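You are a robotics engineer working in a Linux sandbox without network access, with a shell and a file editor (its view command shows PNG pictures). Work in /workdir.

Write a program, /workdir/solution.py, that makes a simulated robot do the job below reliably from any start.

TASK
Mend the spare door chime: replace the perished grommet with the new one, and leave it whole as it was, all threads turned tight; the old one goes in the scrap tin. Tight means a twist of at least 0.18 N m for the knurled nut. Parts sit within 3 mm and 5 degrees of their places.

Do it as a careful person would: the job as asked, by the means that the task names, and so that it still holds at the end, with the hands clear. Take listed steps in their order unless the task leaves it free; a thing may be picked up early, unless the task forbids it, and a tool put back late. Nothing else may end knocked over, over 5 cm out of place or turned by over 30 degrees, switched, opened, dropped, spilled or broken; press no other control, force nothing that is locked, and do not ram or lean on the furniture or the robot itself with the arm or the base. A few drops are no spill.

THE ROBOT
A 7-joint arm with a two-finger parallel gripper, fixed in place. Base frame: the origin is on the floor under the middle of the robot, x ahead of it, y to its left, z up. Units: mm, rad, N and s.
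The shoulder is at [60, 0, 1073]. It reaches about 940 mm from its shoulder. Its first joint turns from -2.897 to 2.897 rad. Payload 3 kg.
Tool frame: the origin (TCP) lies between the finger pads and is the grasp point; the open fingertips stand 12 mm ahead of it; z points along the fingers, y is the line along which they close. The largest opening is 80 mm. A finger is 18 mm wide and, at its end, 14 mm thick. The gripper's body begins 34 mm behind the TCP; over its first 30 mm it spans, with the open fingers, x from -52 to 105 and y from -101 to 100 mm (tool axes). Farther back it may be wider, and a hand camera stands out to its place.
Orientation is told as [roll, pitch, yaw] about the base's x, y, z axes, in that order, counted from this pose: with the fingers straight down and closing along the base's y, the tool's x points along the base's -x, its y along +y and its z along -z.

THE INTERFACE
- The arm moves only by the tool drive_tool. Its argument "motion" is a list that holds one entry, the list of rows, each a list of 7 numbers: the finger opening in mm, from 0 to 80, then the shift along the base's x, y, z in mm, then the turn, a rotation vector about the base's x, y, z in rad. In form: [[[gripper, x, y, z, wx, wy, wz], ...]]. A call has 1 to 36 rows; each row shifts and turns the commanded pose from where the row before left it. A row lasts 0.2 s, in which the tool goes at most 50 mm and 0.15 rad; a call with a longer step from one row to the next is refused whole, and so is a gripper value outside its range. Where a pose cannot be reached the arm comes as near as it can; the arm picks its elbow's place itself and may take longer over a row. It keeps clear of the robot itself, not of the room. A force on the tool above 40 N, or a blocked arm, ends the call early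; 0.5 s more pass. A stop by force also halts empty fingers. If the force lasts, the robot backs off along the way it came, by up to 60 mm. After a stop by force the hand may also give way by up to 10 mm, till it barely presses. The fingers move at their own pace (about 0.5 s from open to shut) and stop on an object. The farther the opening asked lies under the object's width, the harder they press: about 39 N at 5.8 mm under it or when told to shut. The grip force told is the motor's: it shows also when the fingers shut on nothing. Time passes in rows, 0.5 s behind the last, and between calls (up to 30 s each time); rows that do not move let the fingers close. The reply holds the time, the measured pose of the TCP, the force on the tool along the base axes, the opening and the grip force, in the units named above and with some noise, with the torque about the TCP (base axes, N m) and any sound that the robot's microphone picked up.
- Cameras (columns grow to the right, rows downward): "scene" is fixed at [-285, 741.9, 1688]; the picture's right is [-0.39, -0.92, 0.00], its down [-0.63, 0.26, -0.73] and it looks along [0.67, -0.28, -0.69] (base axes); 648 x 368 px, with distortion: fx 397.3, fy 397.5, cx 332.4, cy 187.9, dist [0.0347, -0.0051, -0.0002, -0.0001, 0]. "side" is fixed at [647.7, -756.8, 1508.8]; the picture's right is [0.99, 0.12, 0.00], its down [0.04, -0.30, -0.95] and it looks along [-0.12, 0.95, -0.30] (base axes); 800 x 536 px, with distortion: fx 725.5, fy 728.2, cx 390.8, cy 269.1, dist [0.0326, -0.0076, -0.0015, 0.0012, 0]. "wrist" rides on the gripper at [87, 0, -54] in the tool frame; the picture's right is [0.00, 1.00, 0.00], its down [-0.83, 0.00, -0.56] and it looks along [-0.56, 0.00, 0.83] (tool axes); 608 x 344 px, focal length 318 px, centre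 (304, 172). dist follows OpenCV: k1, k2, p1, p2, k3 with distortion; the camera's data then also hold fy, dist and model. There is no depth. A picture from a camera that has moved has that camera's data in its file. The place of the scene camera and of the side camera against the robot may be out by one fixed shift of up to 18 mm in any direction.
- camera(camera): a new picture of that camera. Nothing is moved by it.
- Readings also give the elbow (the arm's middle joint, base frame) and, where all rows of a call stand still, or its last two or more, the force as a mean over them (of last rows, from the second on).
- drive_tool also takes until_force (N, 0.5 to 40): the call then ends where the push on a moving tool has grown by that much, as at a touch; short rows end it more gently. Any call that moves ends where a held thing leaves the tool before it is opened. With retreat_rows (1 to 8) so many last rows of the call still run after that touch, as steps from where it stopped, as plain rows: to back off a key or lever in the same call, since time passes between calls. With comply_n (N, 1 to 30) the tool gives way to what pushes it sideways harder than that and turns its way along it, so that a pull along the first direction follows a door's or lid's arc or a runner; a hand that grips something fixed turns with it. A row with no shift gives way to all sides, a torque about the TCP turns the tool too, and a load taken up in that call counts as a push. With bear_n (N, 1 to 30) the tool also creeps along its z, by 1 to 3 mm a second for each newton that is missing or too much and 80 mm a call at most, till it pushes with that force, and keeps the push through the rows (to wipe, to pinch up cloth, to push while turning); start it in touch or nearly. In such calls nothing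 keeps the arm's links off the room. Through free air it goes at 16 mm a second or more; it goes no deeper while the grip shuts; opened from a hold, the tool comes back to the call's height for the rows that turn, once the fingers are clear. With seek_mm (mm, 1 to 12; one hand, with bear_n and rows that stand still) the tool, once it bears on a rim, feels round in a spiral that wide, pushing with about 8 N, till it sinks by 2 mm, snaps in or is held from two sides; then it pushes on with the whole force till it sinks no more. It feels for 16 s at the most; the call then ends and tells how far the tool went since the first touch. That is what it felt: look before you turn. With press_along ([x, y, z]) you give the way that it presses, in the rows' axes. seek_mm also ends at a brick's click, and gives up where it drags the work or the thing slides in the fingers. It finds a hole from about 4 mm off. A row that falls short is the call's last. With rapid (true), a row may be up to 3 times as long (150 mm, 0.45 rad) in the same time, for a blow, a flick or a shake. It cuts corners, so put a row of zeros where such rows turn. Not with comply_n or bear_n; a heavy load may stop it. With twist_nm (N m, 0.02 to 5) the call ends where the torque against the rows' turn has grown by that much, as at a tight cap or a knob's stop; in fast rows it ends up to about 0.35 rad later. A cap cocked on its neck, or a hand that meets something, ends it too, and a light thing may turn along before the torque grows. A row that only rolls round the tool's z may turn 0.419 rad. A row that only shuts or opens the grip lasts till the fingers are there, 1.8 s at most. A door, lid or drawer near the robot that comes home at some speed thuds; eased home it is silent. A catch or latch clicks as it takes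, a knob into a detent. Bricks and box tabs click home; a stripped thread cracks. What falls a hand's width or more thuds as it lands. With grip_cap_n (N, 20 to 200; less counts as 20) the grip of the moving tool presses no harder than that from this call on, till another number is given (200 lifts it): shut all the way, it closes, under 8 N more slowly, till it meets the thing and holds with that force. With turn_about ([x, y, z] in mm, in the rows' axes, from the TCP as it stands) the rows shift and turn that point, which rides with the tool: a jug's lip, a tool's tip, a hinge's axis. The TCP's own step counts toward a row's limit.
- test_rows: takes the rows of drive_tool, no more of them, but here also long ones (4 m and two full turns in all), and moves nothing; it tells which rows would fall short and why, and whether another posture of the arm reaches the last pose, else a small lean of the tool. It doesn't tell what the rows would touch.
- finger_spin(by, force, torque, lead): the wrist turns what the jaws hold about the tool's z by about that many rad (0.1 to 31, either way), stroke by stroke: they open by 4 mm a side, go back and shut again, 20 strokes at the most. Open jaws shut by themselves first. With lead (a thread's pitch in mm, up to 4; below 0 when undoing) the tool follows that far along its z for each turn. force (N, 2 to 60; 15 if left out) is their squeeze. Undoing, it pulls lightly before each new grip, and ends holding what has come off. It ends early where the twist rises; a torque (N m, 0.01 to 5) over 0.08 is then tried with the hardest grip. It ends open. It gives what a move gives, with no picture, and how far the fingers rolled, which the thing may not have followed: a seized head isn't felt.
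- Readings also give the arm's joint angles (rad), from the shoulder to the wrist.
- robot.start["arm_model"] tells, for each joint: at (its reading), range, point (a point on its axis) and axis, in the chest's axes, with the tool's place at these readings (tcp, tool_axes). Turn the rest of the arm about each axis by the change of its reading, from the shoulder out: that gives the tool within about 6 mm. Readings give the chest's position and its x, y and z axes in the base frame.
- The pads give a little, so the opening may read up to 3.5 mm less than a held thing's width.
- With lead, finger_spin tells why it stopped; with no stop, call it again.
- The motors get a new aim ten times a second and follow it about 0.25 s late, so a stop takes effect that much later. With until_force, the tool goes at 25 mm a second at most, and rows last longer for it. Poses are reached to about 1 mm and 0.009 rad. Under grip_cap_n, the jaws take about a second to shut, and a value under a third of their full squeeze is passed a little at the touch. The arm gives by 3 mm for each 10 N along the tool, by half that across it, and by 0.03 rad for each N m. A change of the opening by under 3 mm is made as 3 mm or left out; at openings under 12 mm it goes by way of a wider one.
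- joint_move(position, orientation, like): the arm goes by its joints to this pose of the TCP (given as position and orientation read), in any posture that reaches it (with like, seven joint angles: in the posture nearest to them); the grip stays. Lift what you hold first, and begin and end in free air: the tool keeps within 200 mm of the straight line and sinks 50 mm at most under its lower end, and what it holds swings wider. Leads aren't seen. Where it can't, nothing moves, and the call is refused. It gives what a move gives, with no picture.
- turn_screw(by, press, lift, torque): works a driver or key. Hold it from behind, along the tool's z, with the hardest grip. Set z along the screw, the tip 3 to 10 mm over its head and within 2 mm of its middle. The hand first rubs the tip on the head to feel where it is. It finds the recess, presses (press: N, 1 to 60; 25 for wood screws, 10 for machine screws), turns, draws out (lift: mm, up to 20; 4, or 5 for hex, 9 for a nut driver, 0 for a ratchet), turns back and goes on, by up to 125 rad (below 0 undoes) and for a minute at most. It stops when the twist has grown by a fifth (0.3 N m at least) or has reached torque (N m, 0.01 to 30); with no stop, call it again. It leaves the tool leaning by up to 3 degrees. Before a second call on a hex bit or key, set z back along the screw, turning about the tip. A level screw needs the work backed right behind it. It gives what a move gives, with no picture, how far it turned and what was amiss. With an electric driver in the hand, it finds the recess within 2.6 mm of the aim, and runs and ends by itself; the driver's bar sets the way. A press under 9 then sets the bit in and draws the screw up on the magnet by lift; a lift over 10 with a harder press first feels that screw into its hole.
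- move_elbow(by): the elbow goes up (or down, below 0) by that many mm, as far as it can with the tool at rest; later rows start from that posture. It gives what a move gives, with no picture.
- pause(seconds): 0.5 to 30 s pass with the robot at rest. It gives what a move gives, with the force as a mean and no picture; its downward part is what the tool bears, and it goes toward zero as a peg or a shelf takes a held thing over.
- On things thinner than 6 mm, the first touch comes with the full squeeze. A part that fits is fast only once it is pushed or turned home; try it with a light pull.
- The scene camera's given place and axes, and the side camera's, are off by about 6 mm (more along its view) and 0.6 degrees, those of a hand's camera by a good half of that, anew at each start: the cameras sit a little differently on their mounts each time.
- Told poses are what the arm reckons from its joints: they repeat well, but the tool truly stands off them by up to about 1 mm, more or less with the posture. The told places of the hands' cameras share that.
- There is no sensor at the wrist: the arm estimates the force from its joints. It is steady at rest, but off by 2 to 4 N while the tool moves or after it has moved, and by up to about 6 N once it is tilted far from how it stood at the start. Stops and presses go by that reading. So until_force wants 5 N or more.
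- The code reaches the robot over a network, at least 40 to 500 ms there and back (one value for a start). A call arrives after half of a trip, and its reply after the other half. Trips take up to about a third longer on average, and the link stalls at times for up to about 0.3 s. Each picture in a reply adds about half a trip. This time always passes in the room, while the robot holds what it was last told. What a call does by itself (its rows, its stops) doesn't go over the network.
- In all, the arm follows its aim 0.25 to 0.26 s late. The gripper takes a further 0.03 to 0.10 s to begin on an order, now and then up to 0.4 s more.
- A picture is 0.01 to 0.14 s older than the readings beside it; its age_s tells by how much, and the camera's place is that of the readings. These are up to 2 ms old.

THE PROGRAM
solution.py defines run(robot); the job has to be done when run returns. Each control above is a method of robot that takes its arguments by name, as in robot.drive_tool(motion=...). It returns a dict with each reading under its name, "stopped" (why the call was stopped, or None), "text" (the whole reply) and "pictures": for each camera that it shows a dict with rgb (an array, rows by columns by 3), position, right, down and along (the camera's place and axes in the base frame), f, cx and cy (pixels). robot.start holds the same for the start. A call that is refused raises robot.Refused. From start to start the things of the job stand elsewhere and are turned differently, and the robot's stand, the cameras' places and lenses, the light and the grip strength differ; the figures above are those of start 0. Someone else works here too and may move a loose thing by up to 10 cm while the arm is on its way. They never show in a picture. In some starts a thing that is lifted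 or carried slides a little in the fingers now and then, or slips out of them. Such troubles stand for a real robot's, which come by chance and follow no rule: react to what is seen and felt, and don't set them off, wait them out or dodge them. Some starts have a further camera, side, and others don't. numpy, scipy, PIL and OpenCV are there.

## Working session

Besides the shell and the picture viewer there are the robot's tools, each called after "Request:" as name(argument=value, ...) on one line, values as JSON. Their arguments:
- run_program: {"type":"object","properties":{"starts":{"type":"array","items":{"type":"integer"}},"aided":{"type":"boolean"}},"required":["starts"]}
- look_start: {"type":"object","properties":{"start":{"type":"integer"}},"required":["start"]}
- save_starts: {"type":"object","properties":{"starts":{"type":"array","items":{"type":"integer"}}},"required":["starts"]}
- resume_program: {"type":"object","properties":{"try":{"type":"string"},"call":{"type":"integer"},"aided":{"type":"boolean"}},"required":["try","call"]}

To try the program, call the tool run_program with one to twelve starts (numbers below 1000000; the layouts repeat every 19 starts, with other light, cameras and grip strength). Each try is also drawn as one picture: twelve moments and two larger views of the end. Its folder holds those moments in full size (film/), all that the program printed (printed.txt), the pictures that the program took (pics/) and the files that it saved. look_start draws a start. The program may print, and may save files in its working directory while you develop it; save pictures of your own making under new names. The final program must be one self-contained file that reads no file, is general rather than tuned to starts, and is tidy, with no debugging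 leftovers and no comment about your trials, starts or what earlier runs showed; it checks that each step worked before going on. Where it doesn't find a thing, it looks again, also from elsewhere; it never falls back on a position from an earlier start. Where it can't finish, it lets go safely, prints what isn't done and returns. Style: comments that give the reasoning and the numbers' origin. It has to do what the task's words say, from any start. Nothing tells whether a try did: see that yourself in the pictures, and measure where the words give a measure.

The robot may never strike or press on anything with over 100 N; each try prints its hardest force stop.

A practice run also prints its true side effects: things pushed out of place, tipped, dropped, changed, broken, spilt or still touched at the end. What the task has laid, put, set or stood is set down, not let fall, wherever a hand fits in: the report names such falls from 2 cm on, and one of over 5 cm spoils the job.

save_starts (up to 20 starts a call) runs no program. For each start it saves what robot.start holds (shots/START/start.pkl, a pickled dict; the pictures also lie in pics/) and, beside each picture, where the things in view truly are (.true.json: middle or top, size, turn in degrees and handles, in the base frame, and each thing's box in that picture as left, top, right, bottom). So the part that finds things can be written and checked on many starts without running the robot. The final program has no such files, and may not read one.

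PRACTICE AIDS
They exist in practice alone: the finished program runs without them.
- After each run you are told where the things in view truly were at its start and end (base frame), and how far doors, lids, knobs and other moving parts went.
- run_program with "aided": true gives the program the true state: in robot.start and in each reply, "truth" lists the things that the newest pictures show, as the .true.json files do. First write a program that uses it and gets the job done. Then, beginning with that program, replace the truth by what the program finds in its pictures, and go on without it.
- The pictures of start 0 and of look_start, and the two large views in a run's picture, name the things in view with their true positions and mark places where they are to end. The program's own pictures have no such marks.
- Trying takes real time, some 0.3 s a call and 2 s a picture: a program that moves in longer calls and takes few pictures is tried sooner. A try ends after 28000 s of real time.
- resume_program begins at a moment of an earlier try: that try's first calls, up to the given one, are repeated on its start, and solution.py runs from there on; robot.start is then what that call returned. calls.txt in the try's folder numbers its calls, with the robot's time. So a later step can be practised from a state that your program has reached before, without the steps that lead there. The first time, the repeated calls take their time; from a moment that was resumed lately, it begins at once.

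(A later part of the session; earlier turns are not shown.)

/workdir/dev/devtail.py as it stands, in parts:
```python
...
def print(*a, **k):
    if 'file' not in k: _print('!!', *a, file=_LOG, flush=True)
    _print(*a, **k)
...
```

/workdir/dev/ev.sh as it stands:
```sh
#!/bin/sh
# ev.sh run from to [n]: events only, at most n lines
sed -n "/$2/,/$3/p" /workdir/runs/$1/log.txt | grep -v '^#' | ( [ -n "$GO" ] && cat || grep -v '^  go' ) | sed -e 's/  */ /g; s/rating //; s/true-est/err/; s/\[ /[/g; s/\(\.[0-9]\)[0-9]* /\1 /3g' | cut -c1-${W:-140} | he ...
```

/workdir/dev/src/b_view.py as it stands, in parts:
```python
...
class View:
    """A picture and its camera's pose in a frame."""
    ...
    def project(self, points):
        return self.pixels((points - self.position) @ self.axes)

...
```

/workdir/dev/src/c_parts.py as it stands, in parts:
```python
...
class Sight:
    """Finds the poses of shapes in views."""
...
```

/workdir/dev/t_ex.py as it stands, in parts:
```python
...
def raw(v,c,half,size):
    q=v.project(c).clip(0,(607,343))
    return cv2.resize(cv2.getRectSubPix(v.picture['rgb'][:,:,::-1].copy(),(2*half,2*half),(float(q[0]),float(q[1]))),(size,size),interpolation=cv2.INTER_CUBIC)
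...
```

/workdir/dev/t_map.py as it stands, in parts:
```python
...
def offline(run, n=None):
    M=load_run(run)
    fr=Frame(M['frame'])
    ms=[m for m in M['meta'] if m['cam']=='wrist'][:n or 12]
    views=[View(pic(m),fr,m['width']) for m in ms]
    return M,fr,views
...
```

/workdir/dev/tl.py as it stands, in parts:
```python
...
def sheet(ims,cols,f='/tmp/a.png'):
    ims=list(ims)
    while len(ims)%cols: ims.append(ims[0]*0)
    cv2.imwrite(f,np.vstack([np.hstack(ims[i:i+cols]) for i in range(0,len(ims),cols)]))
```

```bash
cd /workdir/dev; W=150 ./ev.sh 029_start14 "== pull the second" "nowhere" 70 | cut -c1-135 | head -34; python3 - <<'EOF'
from t_ex import *
M,fr,views=offline('/workdir/runs/029_start14'); sight=Sight(views); ims=[]
c=np.array([63,-78,21.])
for m in M['meta']:
    if 200<m['n']<330 and m['cam']=='wrist':
        v=View(pic(m),fr,m['width']); q=v.project(c)
        if 30<q[0]<580 and 30<q[1]<314 and len(ims)<12: ims.append(raw(v,c,40,200)); print(m['n'],round(np.linalg.norm(v.position-c)),end='; ')
sheet(ims,6)
EOF
```

```text
== pull the second keeper cap off call 183 cpu 31
 still keeper cap True 0.75 [46.13 -42.6 46. ] err [-0.1 0.8 0. ] tilt 0 yaw 0
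 still keeper cap True 0.6 [45.95 -42.6 46. ] err [0.1 0.8 0. ] tilt 0 yaw 0
 INJECT keeper cap 5 from [46.13 -42.6 73.15] to [104.3 -115.6 43.14]
!! pull the second keeper cap off: the keeper cap slipped out of the fingers
 examine keeper cap False 0.58 [105.7 -85.7 11.79] lean 90 0 yaw -125 err [-41.9 6.5 8.3] tilt 87 yaw 105
 spot keeper cap [(0.77, [-46.0, 55.0, 30.0]), (0.71, [105.0, -88.0, 23.0]), (0.69, [-96.0, -88.0, 22.0])]
 examine keeper cap False 0.69 [-38.11 41.8 45.86] lean 0 0 yaw -125 err [-0.1 0.4 0.2] tilt 0 yaw 0
 examine keeper cap False 0.66 [105.96 -84.8 11.32] lean 69 0 yaw -125 err [-42.2 5.6 8.7] tilt 87 yaw 105
 examine keeper cap False 0.65 [-105.53 -84.9 10.74] lean 70 0 yaw -125 err [-45.6 -42.6 -3.7] tilt 0 yaw 0
 spot keeper cap [(0.7, [109.0, -86.0, 20.0]), (0.64, [40.0, -86.0, 23.0]), (0.61, [168.0, -23.0, 56.0])]
 examine keeper cap False 0.61 [28.38 -84.6 10.22] lean 70 0 yaw -125 err [35.4 5.4 9.8] tilt 87 yaw 105
 examine keeper cap False 0.49 [169.07 -16.8 46.66] lean 90 0 yaw -125 true []
 spot keeper cap [(0.7, [103.0, -86.0, 23.0]), (0.65, [38.0, -86.0, 20.0]), (0.64, [13.0, -86.0, 23.0])]
 examine keeper cap False 0.62 [28.16 -85.3 12.45] lean 68 0 yaw -125 err [35.6 6.1 7.6] tilt 87 yaw 105
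 spot keeper cap [(0.7, [1.0, -91.0, 21.0]), (0.65, [-16.0, 73.0, 21.0]), (0.65, [-6.0, 89.0, 9.0])]
 examine keeper cap False 0.6 [0.79 -85.1 11.48] lean 67 0 yaw -125 err [63. 5.9 8.6] tilt 87 yaw 105
 examine keeper cap False 0.31 [-7.53 62.5 13.4 ] lean 90 0 yaw -125 err [-30.6 -20.3 32.6] tilt 0 yaw 0
 examine keeper cap False 0.32 [0.24 64.4 -3.96] lean 0 0 yaw -125 err [37.2 -22.8 50. ] tilt 0 yaw 0
 spot keeper cap [(0.68, [-111.0, -87.0, 23.0]), (0.67, [22.0, -87.0, 21.0]), (0.66, [-63.0, -87.0, 22.0])]
 examine keeper cap False 0.65 [-105.76 -85.4 12.09] lean 70 0 yaw -125 err [-45.3 -42.2 -5. ] tilt 0 yaw 0
 examine keeper cap False 0.61 [28.37 -85.3 12.13] lean 68 0 yaw -125 err [35.4 6.1 7.9] tilt 87 yaw 105
 examine keeper cap False 0.64 [-49.56 -84.9 10.53] lean 68 0 yaw -125 err [11.4 127.2 35.5] tilt 0 yaw 0
 spot keeper cap [(0.72, [102.0, -88.0, 22.0]), (0.69, [-101.0, -88.0, 23.0]), (0.67, [-4.0, -88.0, 21.0])]
 spot keeper cap [(0.78, [29.0, 54.0, 31.0]), (0.71, [109.0, -88.0, 22.0]), (0.68, [-48.0, -88.0, 21.0])]
 examine keeper cap False 0.64 [38.08 41.8 45.94] lean 0 0 yaw -125 err [-0.6 -0.2 0.1] tilt 0 yaw 0
 examine keeper cap False 0.64 [-49.36 -85.3 11.87] lean 67 0 yaw -125 err [113.2 6.1 8.2] tilt 87 yaw 105
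 spot keeper cap [(0.64, [109.0, -85.0, 20.0]), (0.63, [45.0, -85.0, 22.0]), (0.62, [6.0, -85.0, 22.0])]
 spot keeper cap [(0.66, [-98.0, -85.0, 21.0]), (0.66, [-52.0, -85.0, 23.0]), (0.62, [13.0, -85.0, 22.0])]
!! pull the second keeper cap off: the keeper cap is nowhere to be seen
203 166; 207 171; 211 146; 215 262; 231 166; 235 181; 239 144; 255 264; 259 162; 263 149; 267 169; 275 250; 
```

View /tmp/a.png

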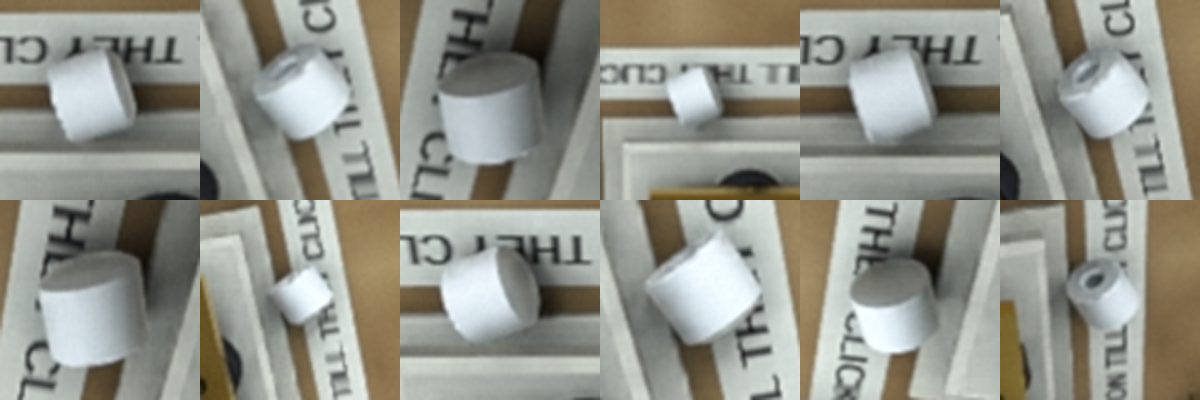

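```bash
cd /workdir/dev && ls && wc -l src/*.py && cat build.sh
```

```text
build.sh
cal0.pkl
calib.py
calib2.py
devtail.py
devtail_v1.py
e1.py
e2.py
e3.py
e4.py
e5.py
e6.py
e7.py
e8.py
ed.py
ev.sh
inject.py
lib0.py
mont.py
ortho.py
rl.py
s_job.py
sec.sh
src
src_v1
src_v2
t_b.py
t_bar.py
t_bias.py
t_cal.py
t_cal2.py
t_cal3.py
t_cap.py
t_cap2.py
t_cap3.py
t_coarse.py
t_col.py
t_cp.py
t_ds.py
t_ex.py
t_ex2.py
t_ex3.py
t_ex4.py
t_ex5.py
t_f.py
t_f2.py
t_fit.py
t_fit2.py
t_fit3.py
t_h.py
t_h2.py
t_h3.py
t_m2.py
t_map.py
t_n.py
t_nut.py
t_o.py
t_st.py
t_v.py
t_where.py
tl.py
  239 src/a_base.py
  244 src/b_view.py
  329 src/c_parts.py
  116 src/d_bench.py
  553 src/e_hand.py
  420 src/f_job.py
 1901 total
#!/bin/sh
cd /workdir/dev
if [ "$1" = final ]; then cat src/*.py > ../solution.py; else cat src/*.py devtail.py $1 > ../solution.py; fi
python3 -m py_compile ../solution.py && wc -l ../solution.py
```

```bash
cd /workdir/dev && cat src/a_base.py src/b_view.py
```

```text
"""Mend the door chime: swap its perished grommet for the new one.

The chime is taken apart from the top (nut, cover, two keeper caps, tone bar,
old grommet) and built up again in the reverse order, as its sheet shows.

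All places are in the work frame unless said otherwise: the origin is on the
bench top under the chime's stud, x runs along the chime to the right, y away
from the robot and z up. Units are mm, rad and N.
"""
from functools import cached_property
from itertools import chain, islice, product
from typing import NamedTuple

import cv2
import numpy as np
from scipy import ndimage
from scipy.spatial.transform import Rotation

UP = np.array([0., 0., 1.])
FINGERS_DOWN = np.diag([-1., 1., -1.])
FACING = np.pi / 2       # hand yaw with its camera on the robot's side
SHOULDER = np.array([60., 0., 1073.])       # base frame
TIPS = 12.               # the fingertips stand this far ahead of the TCP
LENS = np.array([87., 0., -54.])            # hand camera, tool frame


class Trouble(Exception):
    """A step did not work; the text says what was seen or felt."""


class Slipped(Trouble):
    """The held part is no longer between the fingers."""


def turn(vector):
    return Rotation.from_rotvec(vector).as_matrix()


def about_z(angle):
    return turn(UP * angle)


def attitude(yaw, tilt=0., roll=0.):
    """Tool axes. Tilt > 0 raises the camera; roll lowers one finger."""
    return Rotation.from_euler('ZXY', (yaw, roll, tilt)).as_matrix() @ FINGERS_DOWN


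def unit(vectors):
    size = np.linalg.norm(vectors, axis=-1, keepdims=True)
    return vectors / np.maximum(size, 1e-9)


def wrap(angle, period=2 * np.pi):
    return (angle + period / 2) % period - period / 2


def at_height(point, z):
    return np.array([point[0], point[1], z], float)


def apart(a, b):
    """Distance between two places, seen from above."""
    return float(np.hypot(a[0] - b[0], a[1] - b[1]))


class Pose(NamedTuple):
    """Where the tool is and how it stands."""
    position: np.ndarray
    yaw: float
    tilt: float = 0.
    roll: float = 0.

    @property
    def axes(self):
        return attitude(*self[1:])

    @property
    def values(self):
        return np.array([*self.position, *self[1:]])

    def moved(self, by):
        return self._replace(position=self.position + by)

    def raised(self, height):
        """Moved up along the pads, so that they pass what is between them."""
        return self.moved(-height * attitude(self.yaw, 0., self.roll)[:, 2])

    def steps_to(self, end, count):
        """Evenly spaced poses, with this one and the last."""
        return [Pose(values[:3], *values[3:])
                for values in np.linspace(self.values, end.values, count + 1)]


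class Frame:
    """The work frame in the base frame, and the hand camera's mount error."""

    def __init__(self, values):
        self.values = np.array(values, float)
        self.mount_turn, self.mount_shift = self.values[:3], self.values[3:6]
        self.origin, self.heading = self.values[6:9], self.values[9]
        self.axes = about_z(self.heading)

    def from_base(self, point):
        return (point - self.origin) @ self.axes

    def to_base(self, point):
        return self.axes @ point + self.origin


BASE = Frame(np.zeros(10))


class Arm:
    """Straight-line moves; `aim` is the pose that was last commanded."""

    ROW_TURN = 0.12      # of the 0.15 rad that a row may turn
    # Joint 7 reads about (bearing from the shoulder - yaw) and runs from
    # -3.65 to 2.08, so the yaw stays within 2.86 of (bearing + 0.785).
    YAW_MIDDLE = 0.785

    def __init__(self, robot):
        self.robot, self.frame = robot, BASE
        self.held_width = None
        self.read(robot.start)
        self.opening = min(self.width, 80.)
        self.resync()

    def read(self, reply):
        self.reply, self.width = reply, reply['width']
        self.heard = ' '.join(line for line in reply['text'].splitlines()
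                              if line.startswith('heard'))

    @property
    def position(self):
        return self.frame.from_base(np.array(self.reply['position']))

    @property
    def axes(self):
        told = Rotation.from_euler('xyz', self.reply['orientation'])
        return self.frame.axes.T @ told.as_matrix() @ FINGERS_DOWN

    @property
    def force(self):
        return np.array(self.reply['ft_force']) @ self.frame.axes

    @property
    def shoulder(self):
        return self.frame.from_base(SHOULDER)

    def bearing(self, point):
        return np.arctan2(*(point - self.shoulder)[1::-1])

    def resync(self):
        """Take the measured pose as the commanded one."""
        yaw, roll, tilt = Rotation.from_matrix(
            self.axes @ FINGERS_DOWN).as_euler('ZXY')
        by_joint = self.bearing(self.position) - self.reply['joint angles'][6]
        self.aim = Pose(self.position, by_joint + wrap(yaw - by_joint), tilt, roll)

    def set_frame(self, frame):
        old, self.frame = self.frame, frame
        self.aim = self.unwound(self.aim._replace(
            position=frame.from_base(old.to_base(self.aim.position)),
            yaw=self.aim.yaw + old.heading - frame.heading))

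    def unwound(self, pose):
        """The same pose, its yaw wound so as to lie between joint 7's stops."""
        middle = self.bearing(pose.position) + self.YAW_MIDDLE
        return pose._replace(yaw=middle + wrap(pose.yaw - middle))

    def rows(self, poses, step, row_turn=ROW_TURN):
        """Rows from the commanded pose through the given ones."""
        rows, frame = [], self.frame
        here, axes = frame.to_base(self.aim.position), frame.axes @ self.aim.axes
        for start, end in zip([self.aim, *poses], poses):
            change = end.values - start.values
            count = max(1, np.linalg.norm(change[:3]) / step,
                        np.linalg.norm(change[3:]) / row_turn)
            for pose in start.steps_to(end, int(np.ceil(count)))[1:]:
                # Each row makes up for the rounding of the one before it.
                shift = (frame.to_base(pose.position) - here).round(1)
                spin = Rotation.from_matrix(
                    frame.axes @ pose.axes @ axes.T).as_rotvec().round(3)
                rows.append([float(x) for x in (self.opening, *shift, *spin)])
                here, axes = here + shift, turn(spin) @ axes
        return rows

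    def can_reach(self, poses):
        rows = self.rows(poses, 250., 0.5)[:36]
        return 'would fall short' not in self.robot.test_rows(motion=[rows])

    def drive(self, rows, **options):
        """Run rows; False if they were stopped."""
        for first in range(0, len(rows), 36):
            self.read(self.robot.drive_tool(motion=[rows[first:first + 36]],
                                            **options))
            if self.held_width and self.width < self.held_width - 8:
                self.held_width = None
                self.resync()
                raise Slipped
            if self.reply['stopped']:
                return False
        return True

    def follow(self, poses, step=45., give=6.):
        """Go through poses; `give` is how far short the tool may end."""
        if self.drive(self.rows(poses, step)):
            self.aim = poses[-1]
            if np.linalg.norm(self.position - self.aim.position) < give:
                return
        self.resync()
        raise Trouble(self.reply['stopped'] or 'the arm fell short of a pose')

    def shift(self, by, **options):
        self.follow([self.aim.moved(by)], **options)

    def feel_to(self, z, force=6., step=2., aside=(0., 0.)):
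        """Sink or rise to height z; True if something resisted on the way."""
        start = self.aim.position
        way = np.array([*aside, z - start[2]])
        rows = self.rows([self.aim.moved(way)], step)
        stopped = not self.drive(rows, until_force=force)
        if stopped:
            way = way * ((self.position - start) @ way) / max(way @ way, 1e-9)
        self.aim = self.aim.moved(way)
        return stopped

    def rest(self, rows=2, **options):
        self.drive([[float(self.opening)] + [0.] * 6] * rows, **options)

    def set_fingers(self, opening, gently=False):
        self.opening, self.held_width = opening, None
        self.rest(4 if gently else 2, grip_cap_n=20 if gently else 200)

    def look(self):
        # A picture may be 0.14 s old, and the arm creeps just after a move.
        self.rest(1)
        picture = self.robot.camera(camera='wrist')['pictures']['wrist']
        return View(picture, self.frame, self.width)


# ------------------------------------------------------------------ pictures

def sample(image, pixels):
    """Interpolated values at (column, row) places; zero outside the image."""
    flat = pixels.reshape(-1, 2).astype(np.float32)
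    grid = np.resize(flat, (len(flat) // 1024 + 1, 1024, 2))
    values = cv2.remap(image, grid, None, cv2.INTER_LINEAR)
    depth = image.shape[2:]
    return values.reshape(-1, *depth)[:len(flat)].reshape(
        pixels.shape[:-1] + depth)


def finger_points(opening):
    """Corners of the two fingers in the tool frame."""
    # (z, half width, thickness): a finger grows thicker towards its root.
    sections = (TIPS, 9, 14), (-8, 9, 16), (-36, 11, 28)
    return np.array([[(x, side * (opening / 2 + y), z)
                      for z, half, thick in sections
                      for x in (-half, half) for y in (0, thick)]
                     for side in (-1, 1)], float)


class View:
    """A picture and its camera's pose in a frame."""

    def __init__(self, picture, frame, opening=None):
        self.picture, self.frame, self.opening = picture, frame, opening
        told = np.transpose([picture[k] for k in ('right', 'down', 'along')])
        told = Rotation.from_matrix(told).as_matrix()
        self.position = frame.from_base(picture['position']
                                        + told @ frame.mount_shift)
        self.axes = frame.axes.T @ told @ turn(frame.mount_turn)
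        self.edge_maps, self.likeness = {}, {}

    def moved_to(self, frame):
        return View(self.picture, frame, self.opening)

    def pixels(self, rays):
        """Pixel places of points given in the camera's own axes."""
        camera = self.picture
        flat = rays[..., :2] / np.maximum(rays[..., 2:], 1e-3)
        if 'dist' in camera:
            # The radial terms are enough for the fixed cameras' rough use.
            square = np.minimum((flat ** 2).sum(-1, keepdims=True), 2.)
            k1, k2 = camera['dist'][:2]
            flat = flat * (1 + k1 * square + k2 * square ** 2)
        focal = camera['f'], camera.get('fy', camera['f'])
        return flat * focal + (camera['cx'] - 0.5, camera['cy'] - 0.5)

    def project(self, points):
        return self.pixels((points - self.position) @ self.axes)

    @cached_property
    def rgb(self):
        return self.picture['rgb'].astype(np.float32)

    @cached_property
    def clear(self):
        """1 where the picture is not covered by the fingers."""
        mask = np.ones(self.rgb.shape[:2], np.float32)
        if self.opening is not None:
            # The camera's right, down and along in tool axes, as specified.
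            axes = np.transpose([(0, 1, 0), (-.83, 0, -.56), (-.56, 0, .83)])
            for finger in finger_points(self.opening):
                rays = (finger - LENS) @ axes - self.frame.mount_shift
                shape = self.pixels(rays @ turn(self.frame.mount_turn))
                hull = cv2.convexHull(shape.round().astype(np.int32))
                cv2.fillConvexPoly(mask, hull, 0.)
        return cv2.erode(mask, np.ones((7, 7)), borderValue=0)

    @cached_property
    def tint(self):
        """Log red/green, log blue/green and log brightness of each pixel."""
        # The added 8 grey levels keep the grain in dark places from counting.
        red, green, blue = cv2.split(np.log(
            cv2.GaussianBlur(self.rgb, (0, 0), 0.8) + 8))
        return cv2.merge([red - green, blue - green, green])

    def edges(self, blur):
        """Structure tensor (xx, xy, yy) of the log colours at one scale."""
        if blur not in self.edge_maps:
            smooth = cv2.GaussianBlur(np.log(self.rgb + 24), (0, 0), blur)
            dy, dx = (d * blur for d in np.gradient(smooth, axis=(0, 1)))
            self.edge_maps[blur] = cv2.merge([
                (a * b).sum(-1) for a, b in ((dx, dx), (dx, dy), (dy, dy))])
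        return self.edge_maps[blur]


# ----------------------------------------------------------------- the chime
# Its sizes were measured from hand camera pictures and by touch.

BOARD_TOP = 12.
BOARD = (-128, 128, -165, 85)                    # x from, to, y from, to
LABEL = (-115.2, 115.2, -93.5, -76.3)            # white, on the board
FLANGE, FLANGE_TOP = (-95, 95, -70, 70), 14.5    # of the chime's base
PLATE_TOP = 22.                                  # the grommets lie on it
SHELL, SHELL_TOP = (-92, 92, -67, 67), 61.1      # the cover
RIB, RIB_TOP = (-60, 60, -20, 20), 75.
STRIPES = [(-70, 70, side * y - 1.42, side * y + 1.42)
           for side in (-1, 1) for y in (32.42, 41.42, 50.42)]
STUD_TOP = 85.


def corners(rectangle, z=0.):
    x0, x1, y0, y1 = rectangle
    return np.array([(x0, y0, z), (x1, y0, z), (x1, y1, z), (x0, y1, z)], float)


def outline(rectangle, z, spacing):
    """Points on a level rectangle's sides, and their outward normals."""
    points, normals = [], []
    ends = corners(rectangle, z)
    for start, end in zip(ends, np.roll(ends, -1, axis=0)):
        count = max(1, int(np.linalg.norm(end - start) / spacing))
        points += list(np.linspace(start, end, 2 * count + 1)[1::2])
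        normals += [np.cross(unit(end - start), UP)] * count
    return np.array(points), np.array(normals)


def match_chime(view, middle, reach, cell, headings, bench):
    """Best (correlation, frame) of the closed chime in one picture.

    The picture is laid flat at the heights of the board and of the cover,
    and both layers are correlated at once with the chime's light and dark
    fields. Blue is used: in it wood is dark and white is bright.
    """
    layers = ((BOARD_TOP, [((-128, 128, -165, -70), .25), (LABEL, .8)]),
              (SHELL_TOP, [(SHELL, 1.), (RIB, .15)]
               + [((-70, 70, y - 10, y + 10), .7) for y in (-41.4, 41.4)]))
    steps = np.arange(-reach, reach, cell)
    x, y = np.meshgrid(middle[0] + steps, middle[1] + steps)
    blue = view.rgb[..., 2].copy()
    flats = [sample(blue, view.project(np.dstack([x, y, 0 * x + bench + z])))
             for z, _ in layers]
    half = int(210 / cell)
    best = -1., BASE
    for heading in headings:
        patterns = np.zeros((len(layers), 2 * half + 1, 2 * half + 1), 'f4')
        for pattern, (_, fields) in zip(patterns, layers):
            for field, shade in fields:
                shape = (corners(field) @ about_z(heading).T)[:, :2]
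                cv2.fillConvexPoly(pattern, ((shape / cell + half) * 16)
                                   .astype(np.int32), shade, shift=4)
        masks = (patterns > 0).astype('f4')
        patterns = (patterns - patterns.sum() / masks.sum()) * masks
        overlap, total, squares = (
            sum(cv2.filter2D(flat ** power, -1, kernel)
                for flat, kernel in zip(flats, kernels))
            for power, kernels in ((1, patterns), (1, masks), (2, masks)))
        # 10 grey levels of added spread keep even surfaces from scoring.
        spread = squares - total ** 2 / masks.sum() + 100 * masks.sum()
        score = overlap / np.sqrt(spread * (patterns ** 2).sum())
        # The label's side is the one that faces the robot.
        score[y * np.cos(heading) - x * np.sin(heading) < 200] = -1
        top = np.unravel_index(score.argmax(), score.shape)
        if score[top] > best[0]:
            best = score[top], Frame([0] * 6 + [x[top], y[top], bench, heading])
    return best


def chime_edges(closed):
    """Points on sharp edges of the chime, with normals to the lighter side."""
    fields = [(LABEL, BOARD_TOP, -1)]
    fields += ([(stripe, SHELL_TOP, 1) for stripe in STRIPES] if closed
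               else [(FLANGE, FLANGE_TOP, -1)])
    lines = [(*outline(field, z, 9.), sign) for field, z, sign in fields]
    return (np.vstack([points for points, _, _ in lines]),
            np.vstack([normals * sign for _, normals, sign in lines]))


def measure_edges(view, points, normals, search):
    """Find each edge within `search` px; gives (points, pixels, normals)."""
    pixels = view.project(points)
    along = unit(view.project(points + np.cross(normals, UP)) - pixels)
    across = along[:, ::-1] * (1, -1)
    lighter = ((view.project(points + normals) - pixels) * across).sum(1)
    across *= np.sign(lighter)[:, None]
    steps = np.arange(-search - 2, search + 2.1, 0.25)
    line = pixels[:, None] + steps[:, None] * across[:, None]
    profile = sum(ndimage.map_coordinates(
        view.rgb[..., 2], (line + k * along[:, None]).T[::-1], order=1).T
        for k in (-1, 0, 1)) / 3
    slope = ndimage.gaussian_filter1d(profile, 2.5, order=1) * 4
    before, here, after = slope[:, 7:-9], slope[:, 8:-8], slope[:, 9:-7]
    peaks = here * (here >= before) * (here > after)
    top = (np.arange(len(points)),
           (peaks * np.exp(-0.5 * (steps[8:-8] / search) ** 2)).argmax(1))
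    bend = np.minimum(before[top] - 2 * here[top] + after[top], -1e-6)
    offset = steps[8:-8][top[1]] + 0.125 * (before[top] - after[top]) / bend
    # Grain makes slopes of 1 to 3 grey levels a pixel, the edges 15 and more.
    good = (peaks[top] > 6) & (sample(view.clear, pixels) > 0.9)
    return points[good], (pixels + offset[:, None] * across)[good], across[good]


def snap_to_edges(view, frame, points, normals):
    """The frame, shifted by up to 18 mm to where the edges fit best.

    The stripes repeat every 9 mm, so a local fit alone could end one off.
    """
    steps = np.arange(-18, 18.1, 1.)
    shifts = np.array([(x, y, 0) for x in steps for y in steps])
    view = view.moved_to(frame)
    blue = view.rgb[..., 2].copy()
    light, dark = (view.project(points + shifts[:, None] + side * normals)
                   for side in (1.4, -1.4))
    contrast = np.tanh((sample(blue, light) - sample(blue, dark)) / 40)
    best = (contrast * sample(view.clear, dark)).sum(1).argmax()
    return Frame([*frame.values[:6], *frame.to_base(shifts[best]),
                  frame.heading])


def fit_frame(views, frame, leeway, closed=True):
    """Fit the chime's edges in hand camera views; gives (frame, share).

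    `leeway` says how far each of the frame's ten values is expected to be
    out; `share` is the part of the edge points in view that then fit.
    """
    points, normals = chime_edges(closed)
    basis = np.diag(leeway)[np.flatnonzero(leeway)]
    change, identity = np.zeros(len(basis)), np.eye(len(basis))
    views = [view.moved_to(snap_to_edges(view, frame, points, normals))
             for view in views]

    def misses(trial):
        tried = Frame(frame.values + trial @ basis)
        return np.concatenate([
            ((view.moved_to(tried).project(p) - pixels) * across).sum(1)
            for view, (p, pixels, across) in zip(views, found)])

    for search in (4, 3, 2, 2):
        found = [measure_edges(view, points, normals, search) for view in views]
        for scale in (16, 2, 0.5):      # Gauss-Newton, with Cauchy weights
            miss = misses(change)
            slopes = np.transpose([(misses(change + 1e-3 * step) - miss) / 1e-3
                                   for step in identity])
            weighed = slopes.T / (1 + (miss / scale) ** 2)
            change -= np.linalg.solve(weighed @ slopes + identity,
                                      weighed @ miss + change)
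        fitted = Frame(frame.values + change @ basis)
        views = [view.moved_to(fitted) for view in views]
    seen = sum(sample(view.clear, view.project(points)).sum() for view in views)
    return fitted, (abs(misses(change)) < 1.5).sum() / max(seen, 30)
```

```bash
cd /workdir/dev && cat src/c_parts.py src/d_bench.py
```

```text
# ----------------------------------------------------------------- the parts
# Tints as in View.tint, measured against the white of the cover. That takes
# out the light and the camera, to about 0.03 in colour and 0.3 in brightness.

WHITE = (0., 0.02, -0.1)
WOOD = (0.17, -0.29, -0.3)
BRASS = (0.27, -1.04, -0.8)
STEEL = (0., 0.03, -0.5)
RED = (1.05, -0.13, -1.25)
TAN = (0.23, -0.32, -0.75)
BLACK = (0., 0.1, -1.3)
GREEN = (-0.39, -0.13, -0.95)


def likeness(tints, tint):
    """From 0 to 1: how much the tints look like the given one."""
    # Stronger colours vary more with shade and gloss.
    colour = 0.06 + 0.2 * np.hypot(tint[0], tint[1])
    off = (tints - np.float32(tint)) / np.float32((colour, colour, 0.7))
    return np.exp(-0.5 * (off ** 2).sum(-1))


def circle(radius, z, degrees):
    x, y = np.cos(np.radians(degrees)), np.sin(np.radians(degrees))
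    return np.c_[radius * x, radius * y, 0 * x + z]


def grid(rectangle, z, spacing):
    x0, x1, y0, y1 = rectangle
    xs, ys = (np.linspace(a, b, int((b - a) / spacing) + 2)
              for a, b in ((x0, x1), (y0, y1)))
    return np.array([(x, y, z) for x in xs for y in ys])


def block(rectangle, bottom, top):
    return np.vstack([corners(rectangle, bottom), corners(rectangle, top)])


def grown(rectangle, by):
    return np.add(rectangle, (-by, by, -by, by))


# An edge is a table with a row for each point on it: the point, its stretch of
# the edge as a vector, the normals of the two faces that meet there, and how
# much it counts when both are in view. An outline counts 1, a hidden edge 0.
CREASE, MARKING = 0.3, 1.


def edge(points, stretches, one_face, other_face, weight=CREASE):
    columns = np.broadcast_arrays(points, stretches, one_face, other_face)
    return np.c_[np.hstack(columns), np.full(len(points), weight)]


def round_edge(radius, z, faces, weight=CREASE, x=0., count=24):
    """A circle's; each face's normal is given as (outward, upward)."""
    out = circle(1, 0, np.arange(count) * 360 / count)
    return edge(out * radius + (x, 0, z), np.cross(UP, out) * 2 * np.pi * radius / count,
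                *(out * a + UP * b for a, b in faces), weight)


def hole_edge(radius, z, x=0.):
    return round_edge(radius, z, [(0, np.sign(z))] * 2, MARKING, x, 12)


def box_edges(rectangle, bottom, top, spacing, corner=0.):
    """A box's level edges, but for `corner` mm at each rounded corner."""
    points, out = outline(rectangle, 0, spacing)
    straight = abs(points[:, :2]).sum(1) < rectangle[1] + rectangle[3] - corner
    return np.vstack([
        edge(points + UP * z, np.cross(UP, out) * spacing, out, face)[straight]
        for z, face in ((bottom, -UP), (top, UP))])


class Shape:
    """How a part looks and what room it takes, about its own middle.

    inside, outside: points that have and that lack its tint; solids: clouds
    whose hulls it fills; grips: places to hold it by (with the camera on its
    +x side, the best first), each `grip_size` wide and high; gap: the room
    that the open fingers leave on each side.
    """
    round = through = False

    def __init__(self, size, tint, edges, inside, outside, solids,
                 grips=((0, 0, 0),), grip_size=None, gap=5.):
        self.size, self.tint, self.solids = np.array(size, float), tint, solids
        self.grips, self.gap = np.array(grips, float), gap
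        self.grip_width, self.grip_height = grip_size or size[1:]
        self.opening = self.grip_width + 2 * gap
        self.points, self.stretches, *self.faces, self.weights = np.split(
            np.vstack(edges), (3, 6, 9, 12), axis=1)
        self.inside, self.outside = np.vstack(inside), np.vstack(outside)
        x, y, z = self.size / 2
        # Points all over its underside and its top.
        self.body = np.vstack([grid((-x, x, -y, y), level, 4.) for level in (-z, z)])


class Round(Shape):
    """A short cylinder with a hole, drawn with its x side to the camera."""
    round = True

    def __init__(self, diameter, height, tint, hole, through=False):
        self.through = through      # a hole right through: either way up
        r, z = diameter / 2, height / 2
        edges = [round_edge(r - 0.3, side * (z - 0.3), [(1, 0), (0, side)])
                 for side in (-1, 1)]
        edges += [hole_edge(hole, level) for level in (-z, z)[:1 + through]]
        flank = np.outer(np.linspace(-0.75, 0.75, 4), UP) * z
        edges += [edge(flank + (0.06 * r, side * r, 0), UP * height / 4,
                       (1, side, 0), (-1, side, 0)) for side in (-1, 1)]
        whole, near = np.arange(0, 360, 20), np.arange(-75, 76, 30)
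        super().__init__(
            (diameter, diameter, height), tint, edges,
            [circle(0.7 * r, 0.7 * z, whole[::2]), circle(0.8 * r, -0.4 * z, near)],
            [circle(r + 2.5, z + 2, near + 180), circle(r + 2.5, -z - 2, near),
             circle(r + 3, 0, np.array([-90, 90]))],
            [np.vstack([circle(r, level, whole) for level in (-z, z)])])
        self.body = np.vstack([self.solids[0] * (k, k, 1) for k in (0.5, 1)])


def bar_shape(length, peg, tint):
    face = -length / 2, length / 2, -9.75, 9.75
    edges = [box_edges(face, -3, 3, 6)] + [
        hole_edge(3.2, z, x) for x in (-peg, peg) for z in (-3, 3)]
    # Held in its middle, the hand's body would come down on the stud; and
    # opened wider, a finger would come down on a coil.
    grips = [(x, 0, 0) for x in (-26, -38, -14, 0, 14, 26, 38, -50, 50)]
    return Shape((length, 19.5, 6), tint, edges, [outline(grown(face, -4), 3, 12)[0]],
                 [outline(grown(face, 7), 0, 12)[0]], [block(face, -3, 3)],
                 grips, gap=3.4)


def cover_shape():
    shell, rib = SHELL_TOP - 45, RIB_TOP - 45       # its middle sits 45 high
    edges = [box_edges(RIB, shell, rib, 10), box_edges(SHELL, -30, shell - 1, 20, 10)]
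    for stripe in STRIPES:      # they count little, as they repeat every 9 mm
        points, out = outline(stripe, shell, 34)
        edges.append(edge(points, np.cross(UP, out) * 6, UP, UP, MARKING))
    return Shape((184, 134, 60), WHITE, edges,
                 [outline(grown(SHELL, -11), shell, 20)[0]],
                 [outline(grown(RIB, -5), rib, 12)[0]],
                 [block(SHELL, -30, shell), block(RIB, shell, rib)],
                 [(x, 0, rib - 6) for x in (0, -15, 15)], grip_size=(40, 12))


def tin_shape():
    rim = -50, 50, -37.5, 37.5
    points, out = outline(grown(rim, -2.5), 14, 10)
    inner = edge(points, np.cross(UP, out) * 7, UP, UP, MARKING)
    edges = [box_edges(rim, -14, 14, 7, corner=9), inner[abs(points).sum(1) < 88]]
    walls = [(-50, 50, -37.5, -34), (-50, 50, 34, 37.5),
             (-50, -46, -37.5, 37.5), (46, 50, -37.5, 37.5)]
    return Shape((100, 75, 28), GREEN, edges, [outline(grown(rim, -6), 14, 12)[0]],
                 [outline(grown(rim, 12), 7, 12)[0]],
                 [block(wall, -14, 14) for wall in walls] + [block(rim, -14, -10)])


NUT = Round(25.6, 15, BRASS, hole=3.)       # without the low dome on its top
CAP = Round(17, 14, WHITE, hole=2.7)
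NEW, PERISHED, SOUND = (Round(25.6, 10, tint, hole=2.75, through=True)
                        for tint in (RED, TAN, BLACK))
COVER, TIN = cover_shape(), tin_shape()
ON_SIDE = turn([0, np.pi / 2, 0])
# name, shape, y of its middle, x of its pegs
BARS = (('long bar', bar_shape(160, 46, BRASS), -42., 46.),
        ('short bar', bar_shape(132, 38, STEEL), 42., 38.))


class Part:
    """A loose thing and where it was last seen; no centre while it is lost."""

    def __init__(self, name, shape, home=None):
        self.name, self.shape = name, shape
        self.home = None if home is None else np.array(home, float)
        self.centre, self.axes = self.home, np.eye(3)
        self.last_known = None
        self.misses = []        # (tool pose, its centre) of grasps that failed

    @property
    def lean(self):
        return np.arccos(np.clip(self.axes[2, 2], -1, 1))

    @property
    def yaw(self):
        return np.arctan2(self.axes[1, 0], self.axes[0, 0])

    @property
    def body(self):
        return self.centre + self.shape.body @ self.axes.T

    @property
    def slant(self):
        """How far its lean lifts its rim above its middle."""
        return (self.shape.body[:, :2] @ self.axes[2, :2]).max()

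    def is_home(self, high=2.5):
        """On its peg or stud, and not more than `high` mm above its seat."""
        return (self.centre is not None and self.home is not None
                and apart(self.centre, self.home) < 3 and self.slant < 3
                and -3 < self.centre[2] - self.home[2] < high
                and (self.shape.round or abs(self.yaw) < 0.06))

    def misses_near(self, centre):
        return [pose for pose, place in self.misses if apart(place, centre) < 12]

    def lose(self):
        if self.centre is not None:
            self.last_known, self.centre = self.centre, None


class Sight:
    """Finds the poses of shapes in views."""

    def __init__(self, views):
        spots = np.array([(x, y, SHELL_TOP) for x in (-80, 80)
                          for y in (-40, 0, 40)])
        self.white = np.median(np.vstack([
            sample(view.tint, pixels)[sample(view.clear, pixels) > 0.9]
            for view in views for pixels in [view.project(spots)]]), axis=0)
        self.random = np.random.default_rng(0)

    def like(self, view, tint):
        if tint not in view.likeness:
            view.likeness[tint] = likeness(view.tint - self.white, tint)
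        return view.likeness[tint]

    def rate(self, view, shape, centres, axes, blur):
        """How well each pose explains the view's edges and tints, 0 to 1."""
        toward = view.position - centres
        if shape.round:
            up = axes[:, :, 2]
            side = unit(np.cross(up, toward))
            axes = np.stack([np.cross(side, up), side, up], axis=2)
        eye, turned = toward[:, None] @ axes, axes.transpose(0, 2, 1) @ view.axes

        def pixels(points):
            return view.pixels((points - eye) @ turned)

        def seen(values, places, otherwise):
            clear = sample(view.clear, places)
            return values * clear + otherwise * (1 - clear)

        places = pixels(shape.points)
        stretches = pixels(shape.points + 0.1 * shape.stretches) - places
        one, other = (((eye - shape.points) * face).sum(-1) > 0 for face in shape.faces)
        weights = np.linalg.norm(stretches, axis=-1) * (
            (one ^ other) + (one & other) * shape.weights.T) + 1e-9
        x, y = unit(stretches).T
        xx, xy, yy = sample(view.edges(blur), places).T
        across = np.sqrt(abs(xx * y * y - 2 * xy * x * y + yy * x * x))
        along = np.sqrt(abs(xx * x * x + 2 * xy * x * y + yy * y * y))
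        # An edge half counts at a slope of 0.06: some 10 % in brightness.
        slope = np.maximum(across - along, 0).T
        edges = np.average(seen(slope / (slope + 0.06), places, 0.35), 1, weights)
        # The tint points are laid out for a camera on the part's +z side.
        mirror = np.where(eye * UP < 0, -1, 1)
        inside, outside = (
            seen(sample(self.like(view, shape.tint), places), places, 0.4).mean(1)
            for places in (pixels(shape.inside * mirror), pixels(shape.outside * mirror)))
        return 0.65 * edges + 0.35 * inside * (1 - 0.6 * outside)

    def fit(self, views, shape, centres, axes, spread, basis=np.eye(3),
            blurs=(2.5, 1.1)):
        """Best (rating, centre, axes) near the given poses.

        The best poses are bred with ever smaller changes, first on blurred
        edges, then on sharp ones. `spread` is the size of the first changes:
        three shifts and three turns, along and about the axes of `basis`.
        """
        centres, axes = np.reshape(centres, (-1, 3)), np.reshape(axes, (-1, 3, 3))
        for scale in 0.8 ** np.arange(17):
            blur = blurs[0] if scale > 0.4 else blurs[1]
            rating = np.mean([self.rate(view, shape, centres, axes, blur)
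                              for view in views], axis=0)
            best = np.argsort(-rating)[:20]
            result = rating[best[0]], centres[best[0]], axes[best[0]]
            parents = np.resize(best, 320)
            change = self.random.normal(size=(320, 6)) * spread * scale
            change[:20] = 0
            centres = centres[parents] + change[:, :3] @ basis.T
            axes = turn(change[:, 3:] @ basis.T) @ axes[parents]
        return result

    def locate(self, views, shape, centre, axes):
        """The same for a part that may have tumbled."""
        count, random = 1000, self.random
        # How it may lie: poses to begin with, the turns that are left free, and
        # a start in the rating for the ways in which things mostly lie.
        if shape.round:
            spread, blurs = np.array([4, 4, 3, 0.2, 0.2, 0.2]), (2.5, 1.1)
            headings = turn(np.outer(random.uniform(-np.pi, np.pi, count), UP))
            stances = [(headings, 0 * UP, 0.05), (headings @ ON_SIDE, UP, 0.03),
                       (Rotation.random(count, random).as_matrix(), np.ones(3), 0.)]
        else:
            spread, blurs = np.array([12, 12, 8, 0.15, 0.15, 0.15]), (6, 2.5)
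            level = about_z(np.arctan2(axes[1, 0], axes[0, 0]))
            stances = [(level, UP, 0.015), (axes, np.ones(3), 0.)]
        fits = []
        for (seeds, free, start), widen in product(stances, (0.4, 1.5)):
            moves = spread * (1, 1, 1, *free)
            change = random.normal(size=(count, 6)) * moves * widen
            _, *rough = self.fit(views, shape, centre + change[:, :3],
                                 turn(change[:, 3:]) @ seeds, moves * min(widen, 1),
                                 blurs=blurs)
            fit = self.fit(views, shape, *rough, moves * 0.3)
            fits.append((fit[0] + start, fit))
        rating, centre, axes = max(fits, key=lambda entry: entry[0])[1]
        if shape.round and not shape.through:
            flip = self.shows_hole(views, shape, centre, axes)
        else:
            flip = axes[2, 2] < 0
        return rating, centre, axes * (1, -1, -1) if flip else axes

    def shows_hole(self, views, shape, centre, axes):
        """Whether a round part's blind hole is in the end that its z points to."""
        votes = 0.
        for view in views:
            facing = unit(view.position - centre) @ axes[:, 2]
            end = np.sign(facing) * shape.size[2] / 2
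            middle, ring = (np.percentile(sample(view.tint, view.project(
                centre + np.vstack([circle(radius, end, np.arange(0, 360, 30))
                                    for radius in radii]) @ axes.T))[:, 2], share)
                for radii, share in (((0.7, 1.4, 2.1), 15), ((4.5, 6.), 25)))
            # Seen head-on a hole is far darker than its face, aslant only a little.
            hole = ring - middle > 0.06 + 0.6 * facing ** 4
            votes += facing * abs(facing) * (2 if hole else -1)
        return votes > 0


# ----------------------------------------------------------------- the bench

def spot(x, y, half):
    return x - half, x + half, y - half, y + half


# Underside of the hand above its fingers (body, box, camera, wrist), in the
# tool frame; each lies some 2 mm higher in truth.
HAND = np.vstack([grid(field, z, 7.) for field, z in (
    ((-20, 20, -101, 101), -33), ((-33, 33, -101, 101), -50),
    ((-52, -25, -18, 18), -45), ((25, 60, -18, 18), -45),
    ((60, 105, -28, 28), -35), ((-55, 55, -55, 55), -100))])

# The bar is laid on the two rests on the board, far enough to the left that
# the fingers come down between them.
RESTS, RESTS_TOP = [(x - 5, x + 5, -157, -109) for x in (-69, 0)], 24.
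ON_RESTS = np.array([-35., -133., RESTS_TOP + 3])
PEG_TOP = 50.
FIXTURES = (
    [(BOARD, BOARD_TOP), (LABEL, BOARD_TOP + 0.1), (FLANGE, FLANGE_TOP),
     ((-88, 88, -63, 63), PLATE_TOP), (spot(73, -124, 3), 24.),     # a pin
     ((-33, 33, -10, 10), 45.), (spot(0, 0, 3), STUD_TOP)]          # coils
    + [(rest, RESTS_TOP) for rest in RESTS]
    + [(spot(x, 0, 3), 52.) for x in (-22, 22)]                     # plungers
    + [(spot(x, 0, 4), 26.) for x in (-50, 50)]                     # terminals
    + [(spot(x, y, 5), BOARD_TOP + 1) for x in (-114, 114) for y in (-151, 73)]
    + [(spot(x, y, 2.5), PEG_TOP) for _, _, y, peg in BARS for x in (-peg, peg)])


def hand_points(opening):
    fingers = [ndimage.zoom(finger.reshape(3, 2, 2, 3), (3, 2, 2, 1), order=1)
               for finger in finger_points(opening)]
    return np.vstack([HAND, np.reshape(fingers, (-1, 3))])


def disc(radius):
    return cv2.getStructuringElement(cv2.MORPH_ELLIPSE, (2 * radius + 1,) * 2)


class Bench:
    """A height map of the bench top and of all that stands on it."""

    CELL, CORNER, SHAPE = 2., np.array([-480., -340.]), (320, 480)
    CLUTTER = 72.       # the most that is assumed of what is not wood

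    def __init__(self, views, sight):
        self.parts = []
        rows, columns = np.indices(self.SHAPE)
        self.places = np.dstack([columns, rows]) * self.CELL + self.CORNER
        # A ray that ends on wood (or on the grommet or the tin, which are
        # mapped as parts) has passed through empty space.
        bare = [view.clear * cv2.medianBlur(np.max(
            [sight.like(view, tint) for tint in (WOOD, RED, GREEN)], axis=0), 5)
            for view in views]
        self.ground = np.zeros(self.SHAPE, np.float32)
        for z in np.arange(0., self.CLUTTER, 6.):
            level = np.dstack([self.places, 0 * rows + z])
            empty = np.max([sample(mask, view.project(level))
                            for mask, view in zip(bare, views)], axis=0) > 0.3
            # Tools lie on the bench: what is free up to 24 mm is free above.
            self.ground[~empty & ((z < 25) | (self.ground > 0))] = z + 6
        # Specks go, and so does a rim of 2 mm that blur and shadow have added.
        self.ground = cv2.dilate(cv2.erode(self.ground, disc(3)), disc(2))
        # Before the first row that is mostly wood, the bench has ended.
        beside = abs(self.places[0, :, 0]) < 200
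        front = ((self.ground[:, beside] == 0).mean(1) > 0.6).argmax()
        self.ground[:front + 14], self.edge = 0, self.places[front, 0, 1]
        board = self.footprint(corners(grown(BOARD, 12)))
        self.ground[board] = 0
        self.known = (self.ground == 0) & (rows >= front)
        for field, top in FIXTURES:
            self.paint(self.ground, corners(field, top))

    def cells(self, points):
        return (points[..., :2] - self.CORNER) / self.CELL

    def footprint(self, cloud):
        mask = np.zeros(self.SHAPE, np.uint8)
        hull = cv2.convexHull(self.cells(cloud).round().astype(np.int32))
        return cv2.fillConvexPoly(mask, hull, 1) > 0

    def paint(self, heights, cloud):
        np.maximum(heights, self.footprint(cloud) * cloud[:, 2].max(),
                   out=heights, casting='unsafe')

    def heights(self, without=None, margin=0.):
        heights = self.ground.copy()
        for part in self.parts:
            if part is not without and part.centre is not None:
                for solid in part.shape.solids:
                    self.paint(heights, part.centre + solid @ part.axes.T)
        return cv2.dilate(heights, disc(int(margin / self.CELL)))

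    def under(self, heights, points):
        return sample(heights, self.cells(points))

    def clearance(self, heights, cloud, poses):
        """Least height over the map of a tool-frame cloud, at each pose."""
        clouds = (pose.position + cloud @ pose.axes.T for pose in poses)
        return np.array([(points[:, 2] - self.under(heights, points)).min()
                         for points in clouds])

    def in_sight(self, heights, camera, targets):
        """The share of the targets that nothing hides from a camera."""
        lines = targets + np.arange(8., 130., 4.)[:, None, None] * unit(camera - targets)
        return (lines[..., 2] > self.under(heights, lines) - 2).all(0).mean()

    def room(self, heights, kept_free=()):
        """How far each cell is from any step, any clutter and the edge."""
        flat = cv2.morphologyEx(heights, cv2.MORPH_GRADIENT, disc(1)) == 0
        flat &= self.known & (heights <= BOARD_TOP)
        for cloud in kept_free:
            flat &= ~self.footprint(cloud)
        return ndimage.distance_transform_edt(flat).astype('f4') * self.CELL
```

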